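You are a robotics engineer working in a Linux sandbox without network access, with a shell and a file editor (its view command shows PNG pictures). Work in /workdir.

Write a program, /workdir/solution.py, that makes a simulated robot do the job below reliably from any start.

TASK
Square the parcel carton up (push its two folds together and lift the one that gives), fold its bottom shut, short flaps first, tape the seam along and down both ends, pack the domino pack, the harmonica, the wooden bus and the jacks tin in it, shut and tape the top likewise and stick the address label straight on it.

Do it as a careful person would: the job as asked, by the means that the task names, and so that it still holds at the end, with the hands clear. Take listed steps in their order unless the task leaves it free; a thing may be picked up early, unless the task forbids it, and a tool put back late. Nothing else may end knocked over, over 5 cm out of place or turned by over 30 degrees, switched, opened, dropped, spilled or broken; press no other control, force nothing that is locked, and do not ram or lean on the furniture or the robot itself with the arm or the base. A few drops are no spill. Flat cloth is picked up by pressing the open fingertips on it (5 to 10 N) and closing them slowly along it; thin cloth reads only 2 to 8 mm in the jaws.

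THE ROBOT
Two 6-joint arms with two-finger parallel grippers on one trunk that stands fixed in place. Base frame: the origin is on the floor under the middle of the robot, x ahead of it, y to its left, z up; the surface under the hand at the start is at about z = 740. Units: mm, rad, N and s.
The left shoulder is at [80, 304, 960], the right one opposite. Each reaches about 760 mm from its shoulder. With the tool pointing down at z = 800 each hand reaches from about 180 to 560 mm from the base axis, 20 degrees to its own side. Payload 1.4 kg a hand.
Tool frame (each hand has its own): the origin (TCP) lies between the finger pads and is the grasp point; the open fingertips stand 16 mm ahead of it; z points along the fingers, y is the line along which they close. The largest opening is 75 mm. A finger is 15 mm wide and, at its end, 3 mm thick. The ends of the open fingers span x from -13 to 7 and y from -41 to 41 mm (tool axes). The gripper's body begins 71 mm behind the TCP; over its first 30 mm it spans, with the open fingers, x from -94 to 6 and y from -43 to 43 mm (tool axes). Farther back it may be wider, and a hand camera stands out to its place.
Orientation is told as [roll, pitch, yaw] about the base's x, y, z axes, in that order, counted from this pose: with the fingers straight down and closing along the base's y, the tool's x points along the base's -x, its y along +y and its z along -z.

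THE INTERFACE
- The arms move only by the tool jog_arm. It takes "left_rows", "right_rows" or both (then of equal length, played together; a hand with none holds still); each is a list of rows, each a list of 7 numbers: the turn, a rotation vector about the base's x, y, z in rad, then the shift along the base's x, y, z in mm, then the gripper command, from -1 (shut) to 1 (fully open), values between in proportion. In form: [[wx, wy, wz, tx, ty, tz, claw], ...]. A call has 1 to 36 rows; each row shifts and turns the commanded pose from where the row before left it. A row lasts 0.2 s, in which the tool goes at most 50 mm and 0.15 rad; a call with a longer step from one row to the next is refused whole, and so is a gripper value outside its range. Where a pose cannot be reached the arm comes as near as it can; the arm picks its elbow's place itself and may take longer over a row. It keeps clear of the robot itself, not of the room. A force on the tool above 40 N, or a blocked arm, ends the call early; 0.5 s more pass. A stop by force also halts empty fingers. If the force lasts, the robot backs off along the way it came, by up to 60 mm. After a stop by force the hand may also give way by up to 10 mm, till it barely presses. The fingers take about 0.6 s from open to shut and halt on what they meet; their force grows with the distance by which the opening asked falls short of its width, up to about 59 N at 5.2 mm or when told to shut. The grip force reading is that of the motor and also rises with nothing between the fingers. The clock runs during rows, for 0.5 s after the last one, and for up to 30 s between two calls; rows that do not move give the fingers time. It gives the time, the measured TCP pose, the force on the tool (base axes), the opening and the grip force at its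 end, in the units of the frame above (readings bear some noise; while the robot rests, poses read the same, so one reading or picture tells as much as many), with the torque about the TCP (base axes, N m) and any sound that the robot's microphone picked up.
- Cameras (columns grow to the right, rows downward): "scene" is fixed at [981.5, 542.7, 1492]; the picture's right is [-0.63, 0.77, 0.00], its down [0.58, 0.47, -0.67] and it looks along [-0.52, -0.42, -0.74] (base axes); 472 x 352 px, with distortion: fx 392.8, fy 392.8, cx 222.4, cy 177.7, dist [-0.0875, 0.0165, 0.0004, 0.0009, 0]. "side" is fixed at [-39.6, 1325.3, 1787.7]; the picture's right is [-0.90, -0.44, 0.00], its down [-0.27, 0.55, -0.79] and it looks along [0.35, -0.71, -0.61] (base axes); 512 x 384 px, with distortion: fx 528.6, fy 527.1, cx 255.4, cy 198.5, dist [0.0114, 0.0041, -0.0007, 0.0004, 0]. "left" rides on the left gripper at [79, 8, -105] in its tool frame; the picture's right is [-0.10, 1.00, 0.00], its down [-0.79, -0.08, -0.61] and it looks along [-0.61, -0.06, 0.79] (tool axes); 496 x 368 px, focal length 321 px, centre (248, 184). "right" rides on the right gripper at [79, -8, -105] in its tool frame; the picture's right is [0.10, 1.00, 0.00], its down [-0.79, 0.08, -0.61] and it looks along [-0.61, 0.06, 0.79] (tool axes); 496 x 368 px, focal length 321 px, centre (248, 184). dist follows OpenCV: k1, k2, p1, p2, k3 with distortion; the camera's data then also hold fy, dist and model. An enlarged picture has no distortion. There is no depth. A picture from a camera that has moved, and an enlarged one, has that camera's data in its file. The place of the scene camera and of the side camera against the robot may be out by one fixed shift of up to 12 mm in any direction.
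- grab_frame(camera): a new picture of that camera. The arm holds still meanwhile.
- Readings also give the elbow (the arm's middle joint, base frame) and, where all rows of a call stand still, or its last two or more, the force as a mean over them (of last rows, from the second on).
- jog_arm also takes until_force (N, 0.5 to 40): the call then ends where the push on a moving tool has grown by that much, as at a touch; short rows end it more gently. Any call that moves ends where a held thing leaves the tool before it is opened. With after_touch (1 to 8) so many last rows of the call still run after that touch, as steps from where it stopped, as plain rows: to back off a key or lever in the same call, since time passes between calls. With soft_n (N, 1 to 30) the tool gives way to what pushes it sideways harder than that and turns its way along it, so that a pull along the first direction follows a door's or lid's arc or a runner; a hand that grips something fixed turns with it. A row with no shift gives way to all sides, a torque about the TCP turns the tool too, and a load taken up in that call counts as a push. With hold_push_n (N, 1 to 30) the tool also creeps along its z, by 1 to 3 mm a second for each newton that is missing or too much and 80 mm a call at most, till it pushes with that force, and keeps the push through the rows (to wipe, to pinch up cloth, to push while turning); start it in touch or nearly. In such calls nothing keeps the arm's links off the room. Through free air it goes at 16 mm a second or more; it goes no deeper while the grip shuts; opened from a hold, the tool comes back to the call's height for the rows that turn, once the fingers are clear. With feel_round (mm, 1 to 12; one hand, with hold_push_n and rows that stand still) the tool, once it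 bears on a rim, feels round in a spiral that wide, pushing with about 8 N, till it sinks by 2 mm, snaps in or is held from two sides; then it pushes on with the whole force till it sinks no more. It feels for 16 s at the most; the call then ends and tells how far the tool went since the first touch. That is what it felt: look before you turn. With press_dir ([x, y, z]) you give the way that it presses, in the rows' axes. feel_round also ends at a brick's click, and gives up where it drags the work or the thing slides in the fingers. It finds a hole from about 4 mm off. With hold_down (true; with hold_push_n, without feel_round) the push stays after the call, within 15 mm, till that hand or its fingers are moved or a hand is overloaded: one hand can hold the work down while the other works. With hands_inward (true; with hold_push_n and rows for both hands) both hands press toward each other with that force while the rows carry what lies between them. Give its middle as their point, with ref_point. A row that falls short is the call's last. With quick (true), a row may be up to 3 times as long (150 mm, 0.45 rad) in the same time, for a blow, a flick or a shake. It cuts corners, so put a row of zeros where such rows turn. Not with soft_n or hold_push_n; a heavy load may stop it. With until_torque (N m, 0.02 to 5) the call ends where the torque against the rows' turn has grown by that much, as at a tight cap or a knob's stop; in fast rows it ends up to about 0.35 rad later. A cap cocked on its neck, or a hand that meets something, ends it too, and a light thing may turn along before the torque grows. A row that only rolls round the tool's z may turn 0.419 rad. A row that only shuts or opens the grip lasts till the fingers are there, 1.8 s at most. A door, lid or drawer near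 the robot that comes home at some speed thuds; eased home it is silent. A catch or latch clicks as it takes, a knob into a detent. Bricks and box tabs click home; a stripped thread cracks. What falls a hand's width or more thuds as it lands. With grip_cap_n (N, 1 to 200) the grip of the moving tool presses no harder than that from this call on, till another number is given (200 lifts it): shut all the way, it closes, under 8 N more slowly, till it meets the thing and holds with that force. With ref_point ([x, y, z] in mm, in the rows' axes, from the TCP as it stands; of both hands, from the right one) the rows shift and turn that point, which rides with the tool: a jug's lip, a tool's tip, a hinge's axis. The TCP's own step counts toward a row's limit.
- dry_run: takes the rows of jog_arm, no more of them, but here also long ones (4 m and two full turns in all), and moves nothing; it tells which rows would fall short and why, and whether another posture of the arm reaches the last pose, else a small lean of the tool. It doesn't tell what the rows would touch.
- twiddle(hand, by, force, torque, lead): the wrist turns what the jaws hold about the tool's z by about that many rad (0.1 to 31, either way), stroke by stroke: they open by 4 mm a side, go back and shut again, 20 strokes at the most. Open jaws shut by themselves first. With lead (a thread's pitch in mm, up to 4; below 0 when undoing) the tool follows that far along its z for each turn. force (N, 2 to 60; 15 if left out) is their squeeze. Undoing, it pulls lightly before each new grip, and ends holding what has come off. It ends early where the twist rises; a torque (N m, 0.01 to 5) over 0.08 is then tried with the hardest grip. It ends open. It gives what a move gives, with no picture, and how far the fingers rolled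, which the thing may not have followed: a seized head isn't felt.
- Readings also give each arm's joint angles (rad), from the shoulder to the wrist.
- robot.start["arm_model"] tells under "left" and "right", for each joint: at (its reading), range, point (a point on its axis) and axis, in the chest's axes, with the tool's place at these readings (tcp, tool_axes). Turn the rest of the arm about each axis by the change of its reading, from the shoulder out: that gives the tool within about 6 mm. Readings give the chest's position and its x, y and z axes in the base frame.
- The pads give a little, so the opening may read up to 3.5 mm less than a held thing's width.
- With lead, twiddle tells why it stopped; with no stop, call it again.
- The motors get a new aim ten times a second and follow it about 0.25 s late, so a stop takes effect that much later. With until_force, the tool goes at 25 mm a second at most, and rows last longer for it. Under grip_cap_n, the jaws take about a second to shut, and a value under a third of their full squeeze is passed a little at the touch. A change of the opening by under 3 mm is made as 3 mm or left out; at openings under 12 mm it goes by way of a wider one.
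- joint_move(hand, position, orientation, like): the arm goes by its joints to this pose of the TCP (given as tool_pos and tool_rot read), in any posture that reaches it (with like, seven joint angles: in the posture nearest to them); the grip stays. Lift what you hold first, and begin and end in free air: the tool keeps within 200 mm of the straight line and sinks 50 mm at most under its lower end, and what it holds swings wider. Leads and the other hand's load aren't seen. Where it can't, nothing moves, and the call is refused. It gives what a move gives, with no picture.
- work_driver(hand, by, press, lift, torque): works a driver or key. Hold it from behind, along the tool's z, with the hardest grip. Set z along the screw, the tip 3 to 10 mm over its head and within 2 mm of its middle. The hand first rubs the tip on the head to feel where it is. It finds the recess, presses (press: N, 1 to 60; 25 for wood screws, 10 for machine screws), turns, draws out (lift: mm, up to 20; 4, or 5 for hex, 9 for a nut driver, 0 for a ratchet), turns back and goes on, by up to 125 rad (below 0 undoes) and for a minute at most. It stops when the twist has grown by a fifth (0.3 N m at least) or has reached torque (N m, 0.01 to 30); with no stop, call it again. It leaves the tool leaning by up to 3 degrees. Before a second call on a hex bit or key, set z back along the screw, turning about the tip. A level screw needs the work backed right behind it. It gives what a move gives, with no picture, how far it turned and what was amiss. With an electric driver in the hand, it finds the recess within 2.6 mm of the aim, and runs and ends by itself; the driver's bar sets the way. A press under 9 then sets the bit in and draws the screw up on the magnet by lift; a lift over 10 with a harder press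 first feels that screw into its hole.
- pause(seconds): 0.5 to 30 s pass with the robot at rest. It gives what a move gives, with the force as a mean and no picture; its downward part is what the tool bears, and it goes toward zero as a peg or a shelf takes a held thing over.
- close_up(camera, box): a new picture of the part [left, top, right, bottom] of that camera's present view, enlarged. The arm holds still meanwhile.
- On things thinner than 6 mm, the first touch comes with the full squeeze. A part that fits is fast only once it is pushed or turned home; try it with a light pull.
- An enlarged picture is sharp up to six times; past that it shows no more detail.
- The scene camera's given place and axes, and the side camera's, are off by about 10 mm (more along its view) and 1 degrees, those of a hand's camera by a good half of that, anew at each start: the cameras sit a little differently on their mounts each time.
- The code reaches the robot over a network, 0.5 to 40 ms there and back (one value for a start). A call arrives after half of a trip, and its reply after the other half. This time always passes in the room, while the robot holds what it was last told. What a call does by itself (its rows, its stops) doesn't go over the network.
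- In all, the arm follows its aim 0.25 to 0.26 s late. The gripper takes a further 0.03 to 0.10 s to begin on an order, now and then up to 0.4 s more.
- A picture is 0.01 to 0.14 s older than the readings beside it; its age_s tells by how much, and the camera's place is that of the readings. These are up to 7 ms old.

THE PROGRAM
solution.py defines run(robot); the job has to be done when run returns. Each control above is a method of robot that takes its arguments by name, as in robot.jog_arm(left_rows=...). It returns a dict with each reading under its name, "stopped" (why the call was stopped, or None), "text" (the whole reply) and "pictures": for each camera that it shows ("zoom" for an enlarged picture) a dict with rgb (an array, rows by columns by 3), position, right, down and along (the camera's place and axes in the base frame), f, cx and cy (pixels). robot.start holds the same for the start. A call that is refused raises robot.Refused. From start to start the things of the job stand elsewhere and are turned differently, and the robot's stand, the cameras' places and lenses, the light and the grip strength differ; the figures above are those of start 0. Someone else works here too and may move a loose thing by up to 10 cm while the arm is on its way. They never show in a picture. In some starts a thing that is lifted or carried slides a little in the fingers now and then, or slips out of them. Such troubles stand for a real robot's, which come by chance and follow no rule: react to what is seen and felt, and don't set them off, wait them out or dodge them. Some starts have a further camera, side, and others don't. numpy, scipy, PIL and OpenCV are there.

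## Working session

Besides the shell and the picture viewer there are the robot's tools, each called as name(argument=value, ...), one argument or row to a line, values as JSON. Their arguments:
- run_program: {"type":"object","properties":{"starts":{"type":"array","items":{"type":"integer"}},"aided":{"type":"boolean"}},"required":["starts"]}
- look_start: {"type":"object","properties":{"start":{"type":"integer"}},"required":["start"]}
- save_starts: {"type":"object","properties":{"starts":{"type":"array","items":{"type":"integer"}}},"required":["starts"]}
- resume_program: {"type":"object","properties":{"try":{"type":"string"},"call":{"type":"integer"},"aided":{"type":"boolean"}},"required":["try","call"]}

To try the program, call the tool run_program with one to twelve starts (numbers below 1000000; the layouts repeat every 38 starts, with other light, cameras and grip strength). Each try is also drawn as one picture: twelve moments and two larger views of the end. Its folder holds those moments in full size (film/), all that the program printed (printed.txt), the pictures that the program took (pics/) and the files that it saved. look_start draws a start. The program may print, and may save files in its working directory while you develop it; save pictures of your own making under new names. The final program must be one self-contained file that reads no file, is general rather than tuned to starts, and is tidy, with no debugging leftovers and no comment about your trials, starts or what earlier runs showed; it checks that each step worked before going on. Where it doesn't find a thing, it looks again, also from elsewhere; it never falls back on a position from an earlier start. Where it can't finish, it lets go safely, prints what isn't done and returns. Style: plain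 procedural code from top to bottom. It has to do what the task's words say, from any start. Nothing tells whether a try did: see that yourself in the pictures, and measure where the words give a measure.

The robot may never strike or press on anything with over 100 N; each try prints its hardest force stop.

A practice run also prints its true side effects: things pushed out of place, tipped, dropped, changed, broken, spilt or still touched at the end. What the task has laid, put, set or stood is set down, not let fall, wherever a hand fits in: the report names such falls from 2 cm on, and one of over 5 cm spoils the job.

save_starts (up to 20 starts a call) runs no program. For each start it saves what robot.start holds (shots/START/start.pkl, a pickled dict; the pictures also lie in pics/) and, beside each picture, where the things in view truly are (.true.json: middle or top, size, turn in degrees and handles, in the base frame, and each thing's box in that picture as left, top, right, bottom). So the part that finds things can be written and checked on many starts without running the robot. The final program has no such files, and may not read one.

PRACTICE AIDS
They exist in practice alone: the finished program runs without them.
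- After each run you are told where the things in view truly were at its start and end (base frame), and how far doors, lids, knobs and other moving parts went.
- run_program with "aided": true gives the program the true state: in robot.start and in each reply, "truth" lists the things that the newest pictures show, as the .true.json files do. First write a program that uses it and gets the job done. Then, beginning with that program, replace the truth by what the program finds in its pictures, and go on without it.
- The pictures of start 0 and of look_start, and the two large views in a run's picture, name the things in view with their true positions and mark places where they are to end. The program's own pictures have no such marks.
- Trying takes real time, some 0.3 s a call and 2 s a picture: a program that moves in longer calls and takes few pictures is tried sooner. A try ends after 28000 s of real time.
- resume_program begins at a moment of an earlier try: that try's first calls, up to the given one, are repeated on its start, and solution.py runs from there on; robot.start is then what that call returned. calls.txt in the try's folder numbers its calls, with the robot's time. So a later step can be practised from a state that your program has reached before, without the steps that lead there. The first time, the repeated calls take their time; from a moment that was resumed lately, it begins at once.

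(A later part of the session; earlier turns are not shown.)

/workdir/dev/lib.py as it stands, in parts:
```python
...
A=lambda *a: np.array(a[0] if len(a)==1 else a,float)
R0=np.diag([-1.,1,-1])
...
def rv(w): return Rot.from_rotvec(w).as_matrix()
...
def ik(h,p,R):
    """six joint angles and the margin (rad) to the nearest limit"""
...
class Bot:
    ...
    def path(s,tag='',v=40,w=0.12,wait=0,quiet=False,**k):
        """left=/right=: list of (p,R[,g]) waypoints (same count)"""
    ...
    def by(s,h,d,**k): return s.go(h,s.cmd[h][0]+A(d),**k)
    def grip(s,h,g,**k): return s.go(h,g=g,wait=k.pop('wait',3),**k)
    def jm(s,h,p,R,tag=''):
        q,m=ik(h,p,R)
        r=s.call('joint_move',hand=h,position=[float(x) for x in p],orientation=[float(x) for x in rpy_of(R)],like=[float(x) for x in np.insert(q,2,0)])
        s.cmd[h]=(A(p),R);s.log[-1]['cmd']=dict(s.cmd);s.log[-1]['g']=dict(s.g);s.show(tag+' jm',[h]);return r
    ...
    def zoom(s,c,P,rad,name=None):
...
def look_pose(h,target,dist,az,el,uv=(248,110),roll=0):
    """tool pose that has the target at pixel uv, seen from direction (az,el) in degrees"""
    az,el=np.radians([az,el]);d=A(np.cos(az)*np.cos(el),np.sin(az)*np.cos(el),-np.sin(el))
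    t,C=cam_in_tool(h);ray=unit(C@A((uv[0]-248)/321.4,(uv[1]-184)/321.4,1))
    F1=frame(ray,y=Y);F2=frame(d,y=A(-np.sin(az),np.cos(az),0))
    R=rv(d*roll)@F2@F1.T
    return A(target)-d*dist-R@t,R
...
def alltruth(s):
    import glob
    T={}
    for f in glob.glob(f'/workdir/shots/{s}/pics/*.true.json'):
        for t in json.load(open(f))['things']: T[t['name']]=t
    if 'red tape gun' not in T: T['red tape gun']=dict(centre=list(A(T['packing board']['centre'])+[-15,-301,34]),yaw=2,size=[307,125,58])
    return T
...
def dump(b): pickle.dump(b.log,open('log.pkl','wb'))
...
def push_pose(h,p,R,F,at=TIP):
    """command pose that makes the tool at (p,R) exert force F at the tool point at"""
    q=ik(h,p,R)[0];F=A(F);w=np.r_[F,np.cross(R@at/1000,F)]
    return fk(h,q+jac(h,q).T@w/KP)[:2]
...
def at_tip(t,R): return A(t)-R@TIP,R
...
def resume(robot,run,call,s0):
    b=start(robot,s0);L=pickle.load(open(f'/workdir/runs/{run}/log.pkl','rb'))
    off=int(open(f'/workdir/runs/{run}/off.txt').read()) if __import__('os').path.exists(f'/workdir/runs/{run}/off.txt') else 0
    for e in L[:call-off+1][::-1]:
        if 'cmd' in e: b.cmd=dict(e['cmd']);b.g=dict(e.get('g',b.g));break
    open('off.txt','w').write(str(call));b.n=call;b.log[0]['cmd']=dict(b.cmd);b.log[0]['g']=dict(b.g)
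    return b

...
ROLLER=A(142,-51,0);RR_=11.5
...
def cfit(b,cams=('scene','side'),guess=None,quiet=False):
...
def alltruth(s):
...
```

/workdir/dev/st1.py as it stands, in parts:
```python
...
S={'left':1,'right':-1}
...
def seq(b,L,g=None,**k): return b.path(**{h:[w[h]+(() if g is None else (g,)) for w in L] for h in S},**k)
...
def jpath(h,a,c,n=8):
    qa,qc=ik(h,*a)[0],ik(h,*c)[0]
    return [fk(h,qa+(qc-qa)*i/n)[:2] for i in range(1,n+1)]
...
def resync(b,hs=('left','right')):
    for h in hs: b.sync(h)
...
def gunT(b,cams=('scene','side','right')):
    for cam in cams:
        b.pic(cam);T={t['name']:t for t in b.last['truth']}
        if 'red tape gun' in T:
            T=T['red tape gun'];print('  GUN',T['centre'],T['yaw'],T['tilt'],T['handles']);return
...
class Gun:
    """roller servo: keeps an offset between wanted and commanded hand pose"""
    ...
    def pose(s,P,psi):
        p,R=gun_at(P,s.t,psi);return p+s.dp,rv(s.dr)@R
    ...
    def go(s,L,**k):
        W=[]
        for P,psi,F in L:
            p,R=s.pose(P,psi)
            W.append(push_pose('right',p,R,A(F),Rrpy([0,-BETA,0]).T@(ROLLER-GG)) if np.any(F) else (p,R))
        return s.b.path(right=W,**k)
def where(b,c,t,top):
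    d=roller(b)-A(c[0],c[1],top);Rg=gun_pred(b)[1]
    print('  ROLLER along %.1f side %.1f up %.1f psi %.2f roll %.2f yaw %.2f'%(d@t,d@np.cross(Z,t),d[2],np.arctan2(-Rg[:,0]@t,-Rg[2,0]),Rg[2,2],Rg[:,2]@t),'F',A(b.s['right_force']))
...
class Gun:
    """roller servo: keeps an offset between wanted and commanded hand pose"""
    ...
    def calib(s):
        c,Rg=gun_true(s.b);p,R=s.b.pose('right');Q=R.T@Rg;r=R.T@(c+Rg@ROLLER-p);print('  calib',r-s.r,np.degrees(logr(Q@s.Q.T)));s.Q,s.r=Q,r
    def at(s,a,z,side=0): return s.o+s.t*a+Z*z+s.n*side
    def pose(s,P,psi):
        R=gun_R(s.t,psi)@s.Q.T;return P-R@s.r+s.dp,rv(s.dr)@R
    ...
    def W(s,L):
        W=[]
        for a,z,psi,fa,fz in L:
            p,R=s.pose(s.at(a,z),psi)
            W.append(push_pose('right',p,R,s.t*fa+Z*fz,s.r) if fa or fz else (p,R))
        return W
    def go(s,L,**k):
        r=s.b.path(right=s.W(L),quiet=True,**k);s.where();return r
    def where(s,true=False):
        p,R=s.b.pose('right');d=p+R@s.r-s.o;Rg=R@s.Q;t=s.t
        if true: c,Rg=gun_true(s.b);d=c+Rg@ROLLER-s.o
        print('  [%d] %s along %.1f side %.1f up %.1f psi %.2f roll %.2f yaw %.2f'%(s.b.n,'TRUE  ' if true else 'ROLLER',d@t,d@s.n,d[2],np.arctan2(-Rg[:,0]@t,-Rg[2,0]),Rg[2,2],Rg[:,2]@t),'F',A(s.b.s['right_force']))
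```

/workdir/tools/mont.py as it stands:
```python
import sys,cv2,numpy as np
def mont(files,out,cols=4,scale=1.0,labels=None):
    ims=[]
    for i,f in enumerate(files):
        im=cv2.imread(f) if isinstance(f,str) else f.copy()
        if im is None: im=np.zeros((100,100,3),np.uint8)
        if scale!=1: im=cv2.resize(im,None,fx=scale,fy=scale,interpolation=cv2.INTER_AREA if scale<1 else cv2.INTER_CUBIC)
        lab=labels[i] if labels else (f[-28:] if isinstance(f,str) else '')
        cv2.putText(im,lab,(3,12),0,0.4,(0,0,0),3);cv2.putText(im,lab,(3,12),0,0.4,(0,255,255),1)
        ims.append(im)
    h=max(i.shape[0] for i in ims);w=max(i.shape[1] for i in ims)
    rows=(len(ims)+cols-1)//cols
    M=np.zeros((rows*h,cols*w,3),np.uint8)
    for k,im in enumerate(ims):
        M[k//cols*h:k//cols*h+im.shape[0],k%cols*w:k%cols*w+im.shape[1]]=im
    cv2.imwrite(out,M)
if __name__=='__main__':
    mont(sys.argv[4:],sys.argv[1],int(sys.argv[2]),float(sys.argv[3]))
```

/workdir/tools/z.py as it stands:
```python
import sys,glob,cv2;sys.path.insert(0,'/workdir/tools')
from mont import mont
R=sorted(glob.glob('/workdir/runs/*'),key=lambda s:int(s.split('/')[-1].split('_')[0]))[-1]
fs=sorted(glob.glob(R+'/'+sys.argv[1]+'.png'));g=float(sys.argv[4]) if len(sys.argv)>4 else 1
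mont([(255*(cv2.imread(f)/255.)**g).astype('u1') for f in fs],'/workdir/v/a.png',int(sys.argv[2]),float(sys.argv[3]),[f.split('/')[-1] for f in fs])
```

resume_program(
  try="066_start30",
  call=161,
  aided=true,
)

```text
start 30: the program ran to its end; ended at 205 s after 19 calls; force stops 0; side effects: parcel front bottom is still touched; parcel gun is still touched; picture: runs/067_start30/film.png
truly, at the start (base frame, mm): parcel carton middle [455.0, 105.0, 751.0], turned -90.0 degrees; domino pack middle [321.0, 433.0, 763.0], turned -67.0 degrees; parcel carton inside top [415.0, 105.0, 827.0], turned -90.0 degrees; harmonica middle [335.0, 315.0, 759.0], turned -93.0 degrees; wooden bus middle [419.0, -409.0, 764.0], turned 57.0 degrees; jacks tin middle [406.0, 328.0, 763.0], turned -79.0 degrees; address label middle [523.0, 340.0, 824.0], turned -90.0 degrees; parcel carton back bottom flap middle [371.0, -45.0, 760.0], turned to 0.0 degrees (shut 90.0, open 0.0); parcel carton right bottom flap middle [375.0, -80.0, 753.0], turned to -0.0 degrees (shut 90.0, open 0.0); parcel carton front bottom flap middle [371.0, 105.0, 751.0], turned to 0.0 degrees (shut 90.0, open 0.0); parcel carton back wall middle [455.0, -45.0, 760.0], turned to 178.0 degrees (shut 90.0, open 0.0); parcel carton left bottom flap middle [375.0, 140.0, 757.0], turned to 0.0 degrees (shut 90.0, open 0.0); parcel carton right wall middle [455.0, -80.0, 753.0], turned to 2.0 degrees (shut 90.0, open 0.0); packing board middle [455.0, 30.0, 744.0], turned -90.0 degrees; parcel carton left wall middle [455.0, 140.0, 757.0], turned to 2.0 degrees (shut 90.0, open 0.0); parcel carton back top flap middle [539.0, -45.0, 760.0], turned to 0.0 degrees (shut 90.0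, open 0.0)
truly, at the end (base frame, mm): parcel carton middle [390.0, -16.0, 870.0], turned -169.0 degrees; domino pack middle [321.0, 433.0, 763.0], turned -68.0 degrees; parcel carton inside top [405.0, -92.0, 910.0], turned -169.0 degrees; harmonica middle [335.0, 315.0, 759.0], turned -93.0 degrees; wooden bus middle [419.0, -409.0, 764.0], turned 57.0 degrees; jacks tin middle [406.0, 328.0, 763.0], turned -79.0 degrees; address label middle [523.0, 340.0, 824.0], turned -90.0 degrees; parcel carton front bottom flap middle [397.0, -54.0, 916.0], turned to 90.4 degrees (shut 90.0, open 0.0); red tape gun middle [267.0, -120.0, 1042.0], turned 11.0 degrees; parcel carton left bottom flap middle [475.0, -77.0, 910.0], turned to 93.5 degrees (shut 90.0, open 0.0); parcel carton back bottom flap middle [409.0, -130.0, 916.0], turned to 90.3 degrees (shut 90.0, open 0.0); parcel carton right bottom flap middle [331.0, -107.0, 912.0], turned to 90.7 degrees (shut 90.0, open 0.0); parcel carton left wall middle [513.0, -70.0, 870.0], turned to 88.7 degrees (shut 90.0, open 0.0); parcel carton front top flap middle [390.0, -18.0, 787.0], turned to 2.3 degrees (shut 90.0, open 0.0); parcel carton back wall middle [417.0, -168.0, 870.0], turned to 91.3 degrees (shut 90.0, open 0.0); parcel carton right wall middle [294.0, -114.0, 870.0], turned to 88.7 degrees (shut 90.0, open 0.0)
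truly, parts that move: parcel carton back bottom flap turns from 90 (shut) to 0 (open) degrees: 0 at the start, 0 to 90.4 on the way, 90.3 at the end; parcel carton right bottom flap turns from 90 (shut) to 0 (open) degrees: -0 at the start, -0 to 90.7 on the way, 90.7 at the end; parcel carton front bottom flap turns from 90 (shut) to 0 (open) degrees: 0 at the start, 0 to 90.4 on the way, 90.4 at the end; parcel carton back wall turns from 90 (shut) to 0 (open) degrees: 178 at the start, 91.3 to 178 on the way, 91.3 at the end; parcel carton left bottom flap turns from 90 (shut) to 0 (open) degrees: 0 at the start, 0 to 93.6 on the way, 93.5 at the end; parcel carton right wall turns from 90 (shut) to 0 (open) degrees: 2 at the start, 2 to 88.7 on the way, 88.7 at the end; parcel carton left wall turns from 90 (shut) to 0 (open) degrees: 2 at the start, 2 to 88.7 on the way, 88.7 at the end; parcel carton back top flap turns from 90 (shut) to 0 (open) degrees: 0 at the start, 0 to 2.2 on the way, 2.2 at the end
  CARTON [402.5 -94.7 870.4] u [98. 20. -0.] w [  -0.    0. -100.] th 88.7 e1 Kb=90 fb=90 ft=1 lb=94 rb=91
  calib [19.3  4.2 20.7] [-2.3  5.9 -2.4]
  [164] ROLLER along 90.0 side 3.0 up 10.7 psi 0.72 roll 0.00 yaw 0.02 F [0.7 1.1 3.5]
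  [165] ROLLER along 131.2 side 10.9 up -6.4 psi 0.59 roll 0.03 yaw 0.05 F [-0.7  0.  -2.4]
     ['heard: rip']
  [166] ROLLER along 133.2 side 7.8 up -2.5 psi 0.62 roll 0.01 yaw 0.04 F [ 0.9 -0.7 -2.5]
     []
  [167] ROLLER along 133.6 side 0.4 up -3.5 psi 0.65 roll -0.01 yaw 0.02 F [ 0.1 -0.2 -3. ]
     []
  [168] ROLLER along 123.3 side 3.7 up -15.5 psi 0.69 roll 0.00 yaw 0.02 F [-0.8 -0.4 -3. ]
     []
  [169] ROLLER along 119.8 side -8.1 up -27.8 psi 0.72 roll -0.05 yaw 0.00 F [-7.9 -5.8  7.1]
     ['heard: snap, rip, snap']
  [170] TRUE   along 126.7 side 1.7 up -31.9 psi 0.68 roll -0.00 yaw 0.03 F [-7.9 -5.8  7.1]
  CARTON [402.5 -94.4 870.4] u [98. 20. -0.] w [   0.   -0. -100.] th 88.7 e1 Kb=90 fb=90 ft=1 lb=94 rb=91
  [175] ROLLER along 118.7 side -13.4 up -22.5 psi 0.58 roll -0.07 yaw -0.01 F [-10.1  -2.3   2.8]
     []
  [176] TRUE   along 126.8 side -0.3 up -28.6 psi 0.54 roll -0.00 yaw 0.02 F [-10.1  -2.3   2.8]
  [178] ROLLER along 119.1 side -17.4 up -19.2 psi 0.45 roll -0.08 yaw -0.01 F [-9.7 -2.3  4.9]
     []
  [179] TRUE   along 129.5 side -2.1 up -26.3 psi 0.40 roll -0.00 yaw 0.02 F [-9.7 -2.3  4.9]
```

```bash
cd /workdir; python tools/z.py '[abc]*' 2 1
```

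```text
(no output)
```

View /workdir/v/a.png

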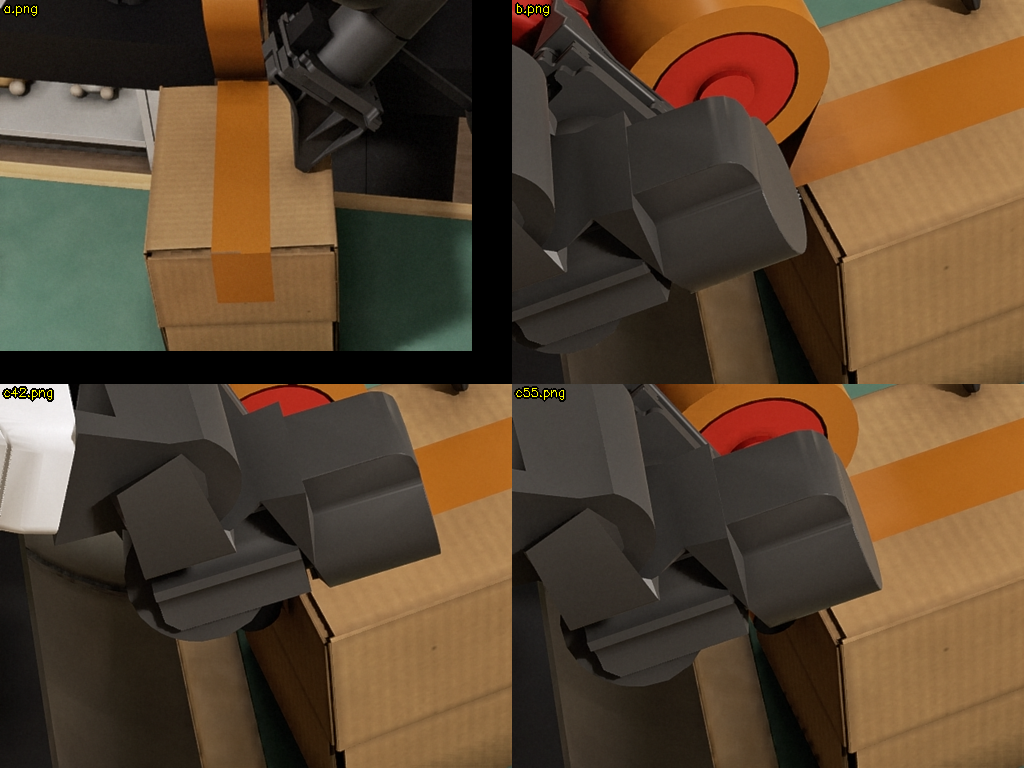

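```bash
cd /workdir
cat > solution.py <<'E'
import sys;sys.path.insert(0,'/workdir/dev')
from st1 import *
def run(robot):
    b=resume(robot,'067_start30',170,30)
    c,R,th=cfit(b);t=-R[:,0]*np.sign(R[0,0]);top=c[2]+47.3
    G=Gun(b,c,t,top);G.calib();G.dp=A(3,1,12);G.dr=np.radians([3.6,-1.8,.5]);G.where()
    def snd(r): print('    ',[l for l in r['text'].split('\n') if 'heard' in l])
    p,R=b.pose('left');b.path(left=[(p+Z*10,R),(p+Z*50,R)],quiet=True)
    b.jm('left',*look_pose('left',G.at(125,-10),260,-95,15,uv=(248,184)))
    b.zoom('left',G.at(125,-10),70,'a')
    snd(G.go([(125,-30,.7,0,0),(150,-20,.7,0,0)],v=6));G.where(1)
    b.zoom('left',G.at(135,-10),70,'b')
    snd(G.go([(150,40,.6,0,0),(60,60,.5,0,0)],v=16))
    b.jm('left',*look_pose('left',G.at(113,-30),260,-55,25,uv=(248,184)))
    b.zoom('left',G.at(113,-30),90,'c')
    dump(b)
E
python dev/mock.py 2>&1 | tail -5; python - <<'E'
import sys;sys.path.insert(0,'/workdir/dev')
from st1 import *
P=A(402.5,-94.4,917.7)+A(-.98,-.2,0)*120
for az,el in((-95,15),(-80,15),(-70,20),(-55,25),(-55,40),(-45,45)):
  for d in(220,280,340):
    p,R=look_pose('left',P,d,az,el,uv=(248,184));print(az,el,d,p,round(ik('left',p,R)[1],2))
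E
```

```text
  MARGIN right 0.01 [ 272.  -112.4 1172.5]
mock ok
-95 15 220 [292.3 -32.9 939. ] 0.95
-95 15 280 [297.3  24.8 954.5] 0.84
-95 15 340 [302.4  82.5 970. ] 0.69
-80 15 220 [269.9 -33.9 939. ] 1.08
-80 15 280 [259.8  23.1 954.5] 0.94
-80 15 340 [249.8  80.2 970. ] 0.86
-70 20 220 [256.2 -39.9 946.4] 0.96
-70 20 280 [236.9  13.1 966.9] 0.88
-70 20 340 [217.6  66.1 987.4] 0.75
-55 25 220 [238.5 -52.3 953.6] 0.79
-55 25 280 [207.3  -7.7 978.9] 0.71
-55 25 340 [ 176.1   36.8 1004.3] 0.58
-55 40 220 [245.4 -62.1 973.2] 0.3
-55 40 280 [ 219.   -24.5 1011.8] 0.22
-55 40 340 [ 192.7   13.2 1050.4] 0.1
-45 45 220 [239.8 -73.5 979. ] 0.08
-45 45 280 [ 209.8  -43.5 1021.4] 0.0
-45 45 340 [ 179.8  -13.5 1063.9] -0.12
```

```bash
cd /workdir; sed -i "s/260,-95,15/300,-85,15/; s/260,-55,25/280,-58,22/" solution.py
```

```text
(no output)
```

resume_program(
  try="067_start30",
  call=170,
  aided=true,
)

```text
start 30: the program ran to its end; ended at 208 s after 12 calls; force stops 0; side effects: parcel gun is still touched; picture: runs/068_start30/film.png
truly, at the start (base frame, mm): parcel carton middle [455.0, 105.0, 751.0], turned -90.0 degrees; domino pack middle [321.0, 433.0, 763.0], turned -67.0 degrees; parcel carton inside top [415.0, 105.0, 827.0], turned -90.0 degrees; harmonica middle [335.0, 315.0, 759.0], turned -93.0 degrees; wooden bus middle [419.0, -409.0, 764.0], turned 57.0 degrees; jacks tin middle [406.0, 328.0, 763.0], turned -79.0 degrees; address label middle [523.0, 340.0, 824.0], turned -90.0 degrees; parcel carton back bottom flap middle [371.0, -45.0, 760.0], turned to 0.0 degrees (shut 90.0, open 0.0); parcel carton right bottom flap middle [375.0, -80.0, 753.0], turned to -0.0 degrees (shut 90.0, open 0.0); parcel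 carton front bottom flap middle [371.0, 105.0, 751.0], turned to 0.0 degrees (shut 90.0, open 0.0); parcel carton back wall middle [455.0, -45.0, 760.0], turned to 178.0 degrees (shut 90.0, open 0.0); parcel carton left bottom flap middle [375.0, 140.0, 757.0], turned to 0.0 degrees (shut 90.0, open 0.0); parcel carton right wall middle [455.0, -80.0, 753.0], turned to 2.0 degrees (shut 90.0, open 0.0); packing board middle [455.0, 30.0, 744.0], turned -90.0 degrees; parcel carton left wall middle [455.0, 140.0, 757.0], turned to 2.0 degrees (shut 90.0, open 0.0); parcel carton back top flap middle [539.0, -45.0, 760.0], turned to 0.0 degrees (shut 90.0, open 0.0)
truly, at the end (base frame, mm): parcel carton middle [408.0, -21.0, 870.0], turned -166.0 degrees; domino pack middle [321.0, 433.0, 763.0], turned -68.0 degrees; parcel carton inside top [427.0, -95.0, 910.0], turned -166.0 degrees; harmonica middle [335.0, 315.0, 759.0], turned -93.0 degrees; wooden bus middle [419.0, -409.0, 764.0], turned 57.0 degrees; jacks tin middle [406.0, 328.0, 763.0], turned -79.0 degrees; address label middle [523.0, 340.0, 824.0], turned -90.0 degrees; red tape gun middle [326.0, -112.0, 1129.0], turned 12.0 degrees; parcel carton right wall middle [317.0, -123.0, 870.0], turned to 88.7 degrees (shut 90.0, open 0.0); parcel carton right bottom flap middle [354.0, -114.0, 912.0], turned to 90.7 degrees (shut 90.0, open 0.0); parcel carton front bottom flap middle [418.0, -58.0, 916.0], turned to 90.4 degrees (shut 90.0, open 0.0); parcel carton right top flap middle [317.0, -123.0, 791.0], turned to 0.0 degrees (shut 90.0, open 0.0); parcel carton front top flap middle [408.0, -21.0, 787.0], turned to 0.9 degrees (shut 90.0, open 0.0); parcel carton back bottom flap middle [434.0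, -133.0, 916.0], turned to 90.3 degrees (shut 90.0, open 0.0); parcel carton left bottom flap middle [497.0, -77.0, 910.0], turned to 93.5 degrees (shut 90.0, open 0.0); parcel carton back wall middle [443.0, -170.0, 870.0], turned to 91.3 degrees (shut 90.0, open 0.0)
truly, parts that move: parcel carton back bottom flap turns from 90 (shut) to 0 (open) degrees: 0 at the start, 0 to 90.3 on the way, 90.3 at the end; parcel carton right bottom flap turns from 90 (shut) to 0 (open) degrees: -0 at the start, -0 to 90.7 on the way, 90.7 at the end; parcel carton front bottom flap turns from 90 (shut) to 0 (open) degrees: 0 at the start, 0 to 90.4 on the way, 90.4 at the end; parcel carton back wall turns from 90 (shut) to 0 (open) degrees: 178 at the start, 91.3 to 178 on the way, 91.3 at the end; parcel carton left bottom flap turns from 90 (shut) to 0 (open) degrees: 0 at the start, 0 to 93.5 on the way, 93.5 at the end; parcel carton right wall turns from 90 (shut) to 0 (open) degrees: 2 at the start, 2 to 88.7 on the way, 88.7 at the end; parcel carton left wall turns from 90 (shut) to 0 (open) degrees: 2 at the start, 2 to 88.7 on the way, 88.7 at the end; parcel carton back top flap turns from 90 (shut) to 0 (open) degrees: 0 at the start, 0 to 0 on the way, 0 at the end
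  CARTON [402.5 -94.4 870.4] u [98. 20. -0.] w [   0.   -0. -100.] th 88.7 e1 Kb=90 fb=90 ft=1 lb=94 rb=91
  calib [14.8 -3.5 11.8] [-1.   2.9 -1.1]
  [173] ROLLER along 126.8 side 1.8 up -31.9 psi 0.68 roll -0.00 yaw 0.03 F [-8.1 -4.6  5.8]
[175] t=202.4  jm     l [265.   43.  949.6] err [-0.7 -0.2 -0.1] [-0.1  0.5  0.3] F [-0.4  0.2  0.3] w 0.0 41.8
  [177] ROLLER along 146.8 side 2.7 up -19.6 psi 0.70 roll 0.00 yaw 0.01 F [-1.   1.1 -4.8]
     []
  [178] TRUE   along 145.3 side 4.4 up -23.5 psi 0.69 roll 0.02 yaw -0.01 F [-1.   1.1 -4.8]
  [180] ROLLER along 55.7 side -0.4 up 64.7 psi 0.50 roll -0.01 yaw 0.00 F [-1.8  0.7 -5.3]
     []
[181] t=208.4  jm     l [218.3  -0.3 941.5] err [-0.2 -0.6 -0.3] [-0.2  0.1 -0.6] F [ 0.2  1.1 -0.7] w 0.0 41.9
```

```bash
cd /workdir; python tools/z.py '[abc]*' 2 1
```

```text
(no output)
```

View /workdir/v/a.png

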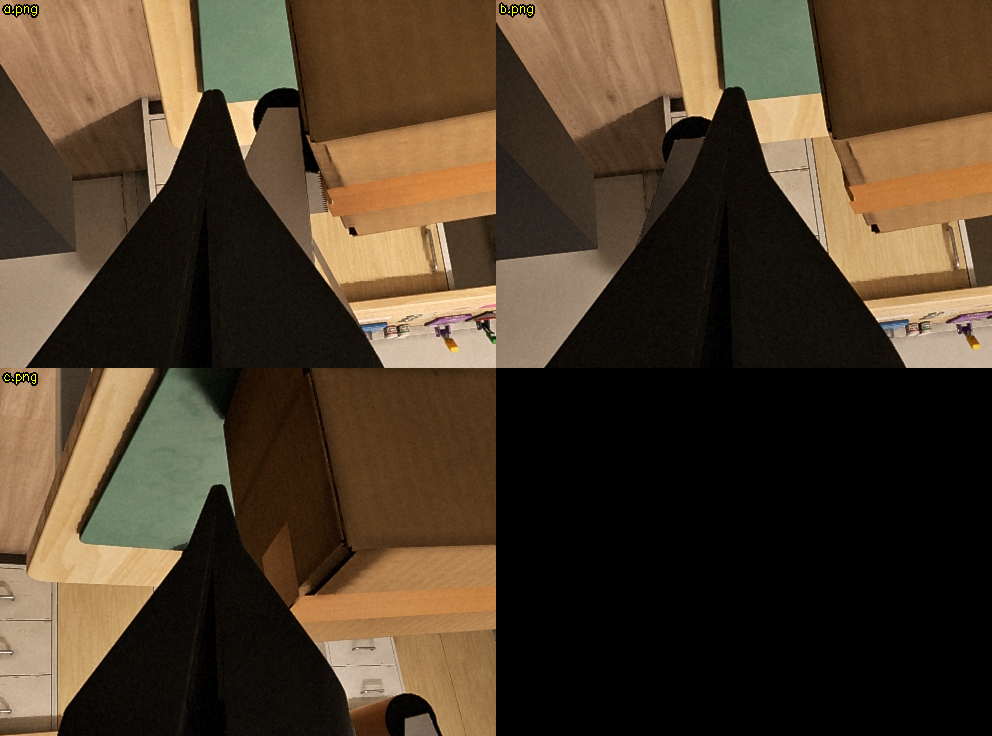

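```bash
cd /workdir; python - <<'E'
import cv2,numpy as np
a=cv2.imread('runs/068_start30/a.png');c=cv2.imread('runs/068_start30/c.png')
g=lambda i:(255*(i/255.)**.6).astype('u1')
a=g(a[60:260,220:420])[::-1,::-1];c=g(c[100:300,200:400])[::-1,::-1]
cv2.imwrite('v/a.png',cv2.resize(np.hstack([a,c]),None,fx=2.5,fy=2.5,interpolation=cv2.INTER_CUBIC))
E
ls runs/02[2-8]*/*.png | head -40
```

```text
runs/022_start30/film.png
runs/022_start30/s1.png
runs/022_start30/s2.png
runs/023_start30/film.png
runs/023_start30/s1.png
runs/023_start30/s2.png
runs/024_start29/film.png
runs/024_start29/g0.png
runs/024_start29/g1.png
runs/024_start29/g2.png
runs/024_start29/o0.png
runs/024_start29/o1.png
runs/025_start29/film.png
runs/025_start29/s1.png
runs/025_start29/s2.png
runs/025_start29/s3.png
runs/025_start29/s4.png
runs/026_start29/film.png
runs/026_start29/n0.png
runs/026_start29/n1.png
runs/026_start29/n2.png
runs/026_start29/n3.png
runs/027_start29/film.png
runs/027_start29/n0.png
runs/027_start29/n1.png
runs/027_start29/n2.png
runs/027_start29/n3.png
runs/028_start29/film.png
runs/028_start29/n0.png
runs/028_start29/n1.png
runs/028_start29/n2.png
runs/028_start29/n3.png
```

View /workdir/v/a.png

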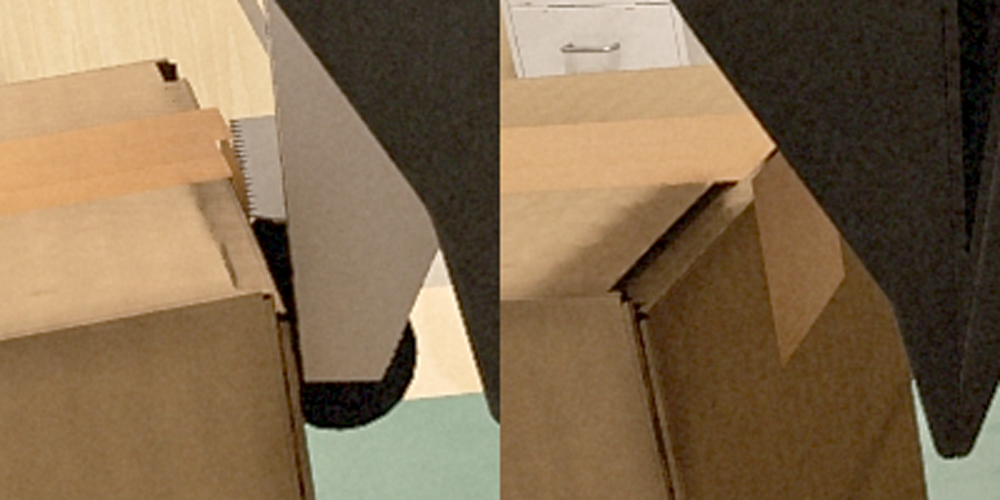

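```bash
cd /workdir
cat > solution.py <<'E'
import sys;sys.path.insert(0,'/workdir/dev')
from st1 import *
def run(robot):
    b=resume(robot,'066_start30',161,30)
    c,R,th=cfit(b);t=-R[:,0]*np.sign(R[0,0]);top=c[2]+47.3
    G=Gun(b,c,t,top);G.calib();G.dp=A(3,1,12);G.dr=np.radians([3.6,-1.8,.5]);G.where()
    def snd(r): print('    ',[l for l in r['text'].split('\n') if 'heard' in l])
    for L in([(100,11.5,.9,0,-5)],[(112,11.5,.9,1,-3)],[(124,5,.9,1,0)],[(125,-12,.9,-2,-1)],[(125,-30,.9,-4,-1)],[(125,-46,.9,-4,-1)]):
        snd(G.go(L,v=6,wait=1))
    G.where(1)
    for psi in(.75,.65,.55):
        snd(G.go([(125,-46,psi,-4,-1)],v=5,w=.05,wait=2));G.where(1)
    snd(G.go([(125,-46,.7,0,0),(150,-40,.8,0,0),(150,60,.7,0,0)],v=10))
    p,R=b.pose('left');b.path(left=[(p+Z*10,R),(p+Z*50,R)],quiet=True);cfit(b)
    T=alltruth(30)['red tape gun'];cg,Rg=A(T['centre']),rv(Z*np.radians(T['yaw']));R=Rg@G.Q.T;p=cg+Rg@ROLLER-R@G.r
    pm,Rm=b.pose('right')
    b.path(right=jpath('right',(pm+Z*40,Rm),(p+Z*150,R))+[(p+Z*25,R)],v=40,quiet=True);gunT(b)
    b.by('right',[0,0,-30],v=5,until_force=6);gunT(b)
    b.grip('right',.4,quiet=True);b.by('right',[0,0,150],quiet=True);gunT(b)
    b.grip('left',1,quiet=True)
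    b.jm('left',*look_pose('left',G.at(113,-30),280,-58,22,uv=(248,150)))
    b.zoom('left',G.at(113,-30),90,'c')
    dump(b)
E
python dev/mock.py 2>&1 | tail -12
```

```text
mock ok
```

resume_program(
  try="066_start30",
  call=161,
  aided=true,
)

```text
start 30: the program ran to its end; ended at 226 s after 30 calls; force stops 0; side effects: none; picture: runs/069_start30/film.png
truly, at the start (base frame, mm): parcel carton middle [455.0, 105.0, 751.0], turned -90.0 degrees; domino pack middle [321.0, 433.0, 763.0], turned -67.0 degrees; parcel carton inside top [415.0, 105.0, 827.0], turned -90.0 degrees; harmonica middle [335.0, 315.0, 759.0], turned -93.0 degrees; wooden bus middle [419.0, -409.0, 764.0], turned 57.0 degrees; jacks tin middle [406.0, 328.0, 763.0], turned -79.0 degrees; address label middle [523.0, 340.0, 824.0], turned -90.0 degrees; parcel carton back bottom flap middle [371.0, -45.0, 760.0], turned to 0.0 degrees (shut 90.0, open 0.0); parcel carton right bottom flap middle [375.0, -80.0, 753.0], turned to -0.0 degrees (shut 90.0, open 0.0); parcel carton front bottom flap middle [371.0, 105.0, 751.0], turned to 0.0 degrees (shut 90.0, open 0.0); parcel carton back wall middle [455.0, -45.0, 760.0], turned to 178.0 degrees (shut 90.0, open 0.0); parcel carton left bottom flap middle [375.0, 140.0, 757.0], turned to 0.0 degrees (shut 90.0, open 0.0); parcel carton right wall middle [455.0, -80.0, 753.0], turned to 2.0 degrees (shut 90.0, open 0.0); packing board middle [455.0, 30.0, 744.0], turned -90.0 degrees; parcel carton left wall middle [455.0, 140.0, 757.0], turned to 2.0 degrees (shut 90.0, open 0.0); parcel carton back top flap middle [539.0, -45.0, 760.0], turned to 0.0 degrees (shut 90.0, open 0.0)
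truly, at the end (base frame, mm): parcel carton middle [390.0, -20.0, 870.0], turned -168.0 degrees; domino pack middle [321.0, 433.0, 763.0], turned -68.0 degrees; parcel carton inside top [405.0, -95.0, 910.0], turned -168.0 degrees; harmonica middle [335.0, 315.0, 759.0], turned -93.0 degrees; wooden bus middle [419.0, -409.0, 764.0], turned 57.0 degrees; jacks tin middle [406.0, 328.0, 763.0], turned -79.0 degrees; address label middle [523.0, 340.0, 824.0], turned -90.0 degrees; parcel carton back wall middle [417.0, -171.0, 870.0], turned to 91.3 degrees (shut 90.0, open 0.0); parcel carton back bottom flap middle [410.0, -133.0, 916.0], turned to 90.3 degrees (shut 90.0, open 0.0); parcel carton right wall middle [294.0, -118.0, 870.0], turned to 88.7 degrees (shut 90.0, open 0.0); parcel carton right bottom flap middle [332.0, -111.0, 912.0], turned to 90.7 degrees (shut 90.0, open 0.0); red tape gun middle [440.0, -272.0, 778.0], turned -3.0 degrees; parcel carton front bottom flap middle [397.0, -57.0, 916.0], turned to 90.4 degrees (shut 90.0, open 0.0); parcel carton back top flap middle [417.0, -170.0, 787.0], turned to 1.6 degrees (shut 90.0, open 0.0); parcel carton right top flap middle [294.0, -117.0, 791.0], turned to 0.0 degrees (shut 90.0, open 0.0); parcel carton left bottom flap middle [476.0, -80.0, 910.0], turned to 93.5 degrees (shut 90.0, open 0.0)
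truly, parts that move: parcel carton back bottom flap turns from 90 (shut) to 0 (open) degrees: 0 at the start, 0 to 90.3 on the way, 90.3 at the end; parcel carton right bottom flap turns from 90 (shut) to 0 (open) degrees: -0 at the start, -0 to 90.7 on the way, 90.7 at the end; parcel carton front bottom flap turns from 90 (shut) to 0 (open) degrees: 0 at the start, 0 to 90.4 on the way, 90.4 at the end; parcel carton back wall turns from 90 (shut) to 0 (open) degrees: 178 at the start, 91.3 to 178 on the way, 91.3 at the end; parcel carton left bottom flap turns from 90 (shut) to 0 (open) degrees: 0 at the start, 0 to 93.5 on the way, 93.5 at the end; parcel carton right wall turns from 90 (shut) to 0 (open) degrees: 2 at the start, 2 to 88.7 on the way, 88.7 at the end; parcel carton left wall turns from 90 (shut) to 0 (open) degrees: 2 at the start, 2 to 88.7 on the way, 88.7 at the end; parcel carton back top flap turns from 90 (shut) to 0 (open) degrees: 0 at the start, 0 to 1.6 on the way, 1.6 at the end
  CARTON [402.5 -94.7 870.4] u [98. 20. -0.] w [  -0.    0. -100.] th 88.7 e1 Kb=90 fb=90 ft=1 lb=94 rb=91
  calib [19.4  3.9 20.7] [-2.3  5.9 -2.4]
  [164] ROLLER along 90.0 side 3.0 up 10.7 psi 0.72 roll 0.00 yaw 0.02 F [0.7 0.9 3.7]
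  [165] ROLLER along 96.3 side 3.6 up 8.8 psi 0.88 roll -0.01 yaw 0.03 F [1.3 1.1 2.4]
     ['heard: rip']
  [166] ROLLER along 125.2 side 5.9 up -5.9 psi 0.80 roll -0.01 yaw 0.05 F [ 0.2 -0.6 -3.5]
     []
  [167] ROLLER along 127.4 side 1.8 up 1.8 psi 0.86 roll -0.01 yaw 0.03 F [ 0.6 -0.3 -3.5]
     []
  [168] ROLLER along 123.2 side 4.4 up -13.4 psi 0.88 roll -0.00 yaw 0.02 F [-1.1 -0.1 -3.3]
     []
  [169] ROLLER along 122.8 side 4.7 up -31.3 psi 0.88 roll -0.00 yaw 0.03 F [-4.2 -1.1 -2.5]
     []
  [170] ROLLER along 122.4 side 4.0 up -46.8 psi 0.88 roll 0.00 yaw 0.02 F [-2.9 -1.3 -3.4]
     ['heard: rip']
  [171] TRUE   along 125.8 side 6.8 up -50.0 psi 0.86 roll 0.02 yaw 0.02 F [-2.9 -1.3 -3.4]
  [172] ROLLER along 121.7 side 4.2 up -45.6 psi 0.74 roll -0.00 yaw 0.02 F [-3.7  0.1 -5.4]
     ['heard: snap']
  [173] TRUE   along 124.2 side 6.7 up -49.9 psi 0.72 roll 0.02 yaw 0.01 F [-3.7  0.1 -5.4]
  [174] ROLLER along 123.9 side 2.7 up -45.0 psi 0.64 roll -0.00 yaw 0.02 F [-6.1 -1.1 -4.3]
     []
  [175] TRUE   along 127.9 side 4.2 up -50.3 psi 0.61 roll 0.00 yaw 0.02 F [-6.1 -1.1 -4.3]
  [176] ROLLER along 125.2 side 1.7 up -45.7 psi 0.54 roll -0.01 yaw 0.02 F [-6.5 -0.4 -3.9]
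     []
  [177] TRUE   along 129.8 side 3.3 up -51.4 psi 0.51 roll 0.00 yaw 0.02 F [-6.5 -0.4 -3.9]
   UNREACH right [ 171.3 -145.2 1152.8] [-0.12, -0.63, 2.08, 1.54, 0.42, 0.97] -0.01
  [178] ROLLER along 145.0 side -0.2 up 64.2 psi 0.71 roll -0.01 yaw 0.00 F [-0.1 -0.2 -5.5]
     []
  CARTON [403.5 -95.4 870.4] u [98. 20. -0.] w [   0.   -0. -100.] th 88.7 e1 Kb=90 fb=90 ft=0 lb=94 rb=91
  GUN [435.0, -273.0, 802.0] -3.0 1 [[341.0, -285.0, 804.0]]
[184] t=220.7  STOP    r [ 390.1 -288.3  774. ] err [-9.8 -1.4 -3.2] [-0.4  2.4 -0.2] F [0.1 0.3 0.8] w 21.8 54.3
  GUN [440.0, -272.0, 778.0] -3.0 0 [[346.0, -285.0, 778.0]]
  GUN [440.0, -272.0, 778.0] -3.0 0 [[346.0, -285.0, 778.0]]
[190] t=226.4  jm     l [219.5  -4.2 953.9] err [-0.4  0.3 -0.9] [ 0.1  0.  -0.5] F [ 0.7 -1.3  1.7] w 75.1 0.1
```

```bash
cd /workdir
python tools/z.py 'c' 1 1.6 .7
```

```text
(no output)
```

View /workdir/v/a.png

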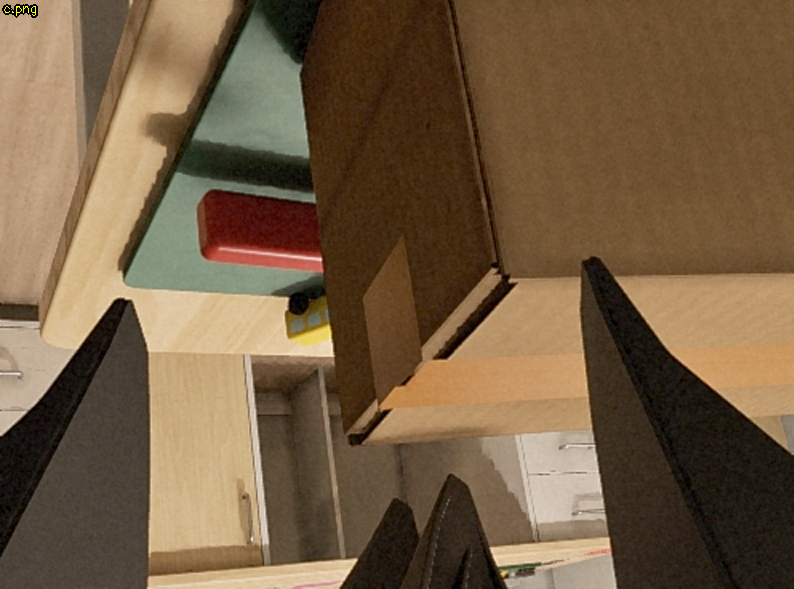

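```bash
cd /workdir; cat >> dev/st1.py <<'E'
def sq_pose(h,P,t,gap=0,F=0,lean=1.15,p=.24):
    """shut tip on a long wall; P on the carton's mid-plane, t toward the robot"""
    s=S[h];n=np.cross(t,Z)*1.0
    n=n*np.sign(n[1]);az=np.arctan2(n[1],n[0])-np.pi/2
    R=rv(Z*az)@rv(X*-s*lean)@rv(Y*-p)@R0
    return push_pose(h,*at_tip(P+s*n*(78.5+2+gap),R),-s*n*F)
def tumble(b,to=(410,-60),ga=60,gz=-30,F=6,dbg=True):
    resync(b);c,R,th=cfit(b);t=-R[:,0]*np.sign(R[0,0])
    P0=c+t*ga+Z*gz;W=lambda P,**k:{h:sq_pose(h,P,t,**k) for h in S}
    A0=W(P0+Z*110,gap=40,lean=.9)
    b.path(**{h:[w+(-1,) for w in jpath(h,b.pose(h),A0[h])] for h in S},quiet=True)
    seq(b,[W(P0,gap=25),W(P0,gap=3)],v=25,quiet=True)
    seq(b,[W(P0,F=F)],v=4,wait=2)
    d=A(113.5+ga,47.3-gz);L=np.hypot(*d);E=A(to[0],to[1],749)+t*113.5
    for dz in(25,60,100,L+20-(P0[2]-749)):
        seq(b,[W(P0+Z*dz,F=F)],v=12,quiet=True);cfit(b,('scene',))
    arc_=lambda a,dl=0:E+(L+dl)*(Z*np.cos(a)-t*np.sin(a))
    seq(b,[W(arc_(-.15,20),F=F)],v=12);cfit(b,('scene',));b.zoom('scene',E+Z*100,200,'a')
    for a in(-.1,.2,.5,.8,np.arctan2(*d)):
        seq(b,[W(arc_(a,-2),F=F)],v=12,quiet=True);cfit(b,('scene',))
    P=arc_(np.arctan2(*d),-2)
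    seq(b,[W(P)],v=5,quiet=True);seq(b,[W(P,gap=25),W(P+Z*110,gap=40,lean=.9)],quiet=True);cfit(b)
E
cat > solution.py <<'E'
import sys;sys.path.insert(0,'/workdir/dev')
from st1 import *
def run(robot):
    b=resume(robot,'069_start30',191,30)
    resync(b);p,R=b.pose('left');b.go('left',p+A(0,120,40),R,quiet=True)
    tumble(b)
    dump(b)
E
cat dev/mock.py; python dev/mock.py 2>&1 | grep -v CARTON| tail -12
```

```text
"""offline reach check: runs solution.py on an ideal robot that begins at the resumed state; carton pose stays"""
import sys,re,os,importlib.util;sys.path.insert(0,'/workdir/dev')
import lib,st1,pickle,numpy as np
from lib import *
src=open('/workdir/solution.py').read();run,call=re.search(r"resume\(robot,'(\w+)',(\d+)",src).groups();call=int(call)
L=pickle.load(open(f'/workdir/runs/{run}/log.pkl','rb'));off=int(open(f'/workdir/runs/{run}/off.txt').read()) if os.path.exists(f'/workdir/runs/{run}/off.txt') else 0
L=L[:call-off+1];S0=dict([e for e in L if 'left_tool_pos' in e][-1]);T={}
for e in L[-4:]: T.update({t['name']:t for t in e.get('truth') or []})
T['red tape gun']=dict(alltruth(int(run.split('start')[1]))['red tape gun'],name='red tape gun',tilt=0,handles=0)
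S0.update(truth=list(T.values()),text='',stopped=None)
class M:
    start=S0
    def __getattr__(s,n):
        def f(**k):
            r=dict(S0);P={}
            for h in BASE:
                p,R=A(S0[h+'_tool_pos']),Rrpy(S0[h+'_tool_rot']);P[h]=[(p,R)]
                for row in k.get(h+'_rows',[]): p=p+row[3:6];R=rv(row[:3])@R;P[h].append((p,R))
                if n=='joint_move' and k['hand']==h: p,R=A(k['position']),Rrpy(k['orientation'])
                S0[h+'_tool_pos']=p;S0[h+'_tool_rot']=rpy_of(R)
                m=min(ik(h,*w)[1] for w in P[h])
                if m<.04 and len(P[h])>1: print('  MARGIN',h,round(m,2),P[h][-1][0],file=sys.stderr)
            if n=='jog_arm':
                N=max(len(P[h]) for h in P);g=min(arms_gap(*P['left'][min(i,len(P['left'])-1)],*P['right'][min(i,len(P['right'])-1)]) for i in range(N))
                if g<45: print('  GAP',g,P['left'][-1][0],P['right'][-1][0],file=sys.stderr)
            r=dict(S0);im=dict(rgb=np.zeros((9,9,3),'u1'));r['pictures']={c:im for c in('scene','side','left','right','zoom')};return r
        return f
st1.gun_true=lambda b,*a:st1.gun_pred(b)
os.chdir('/tmp');G={};exec(src,G);sys.stdout=open('/tmp/mock.txt','w');G['run'](M());print('mock ok',file=sys.stderr)
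mock ok
```

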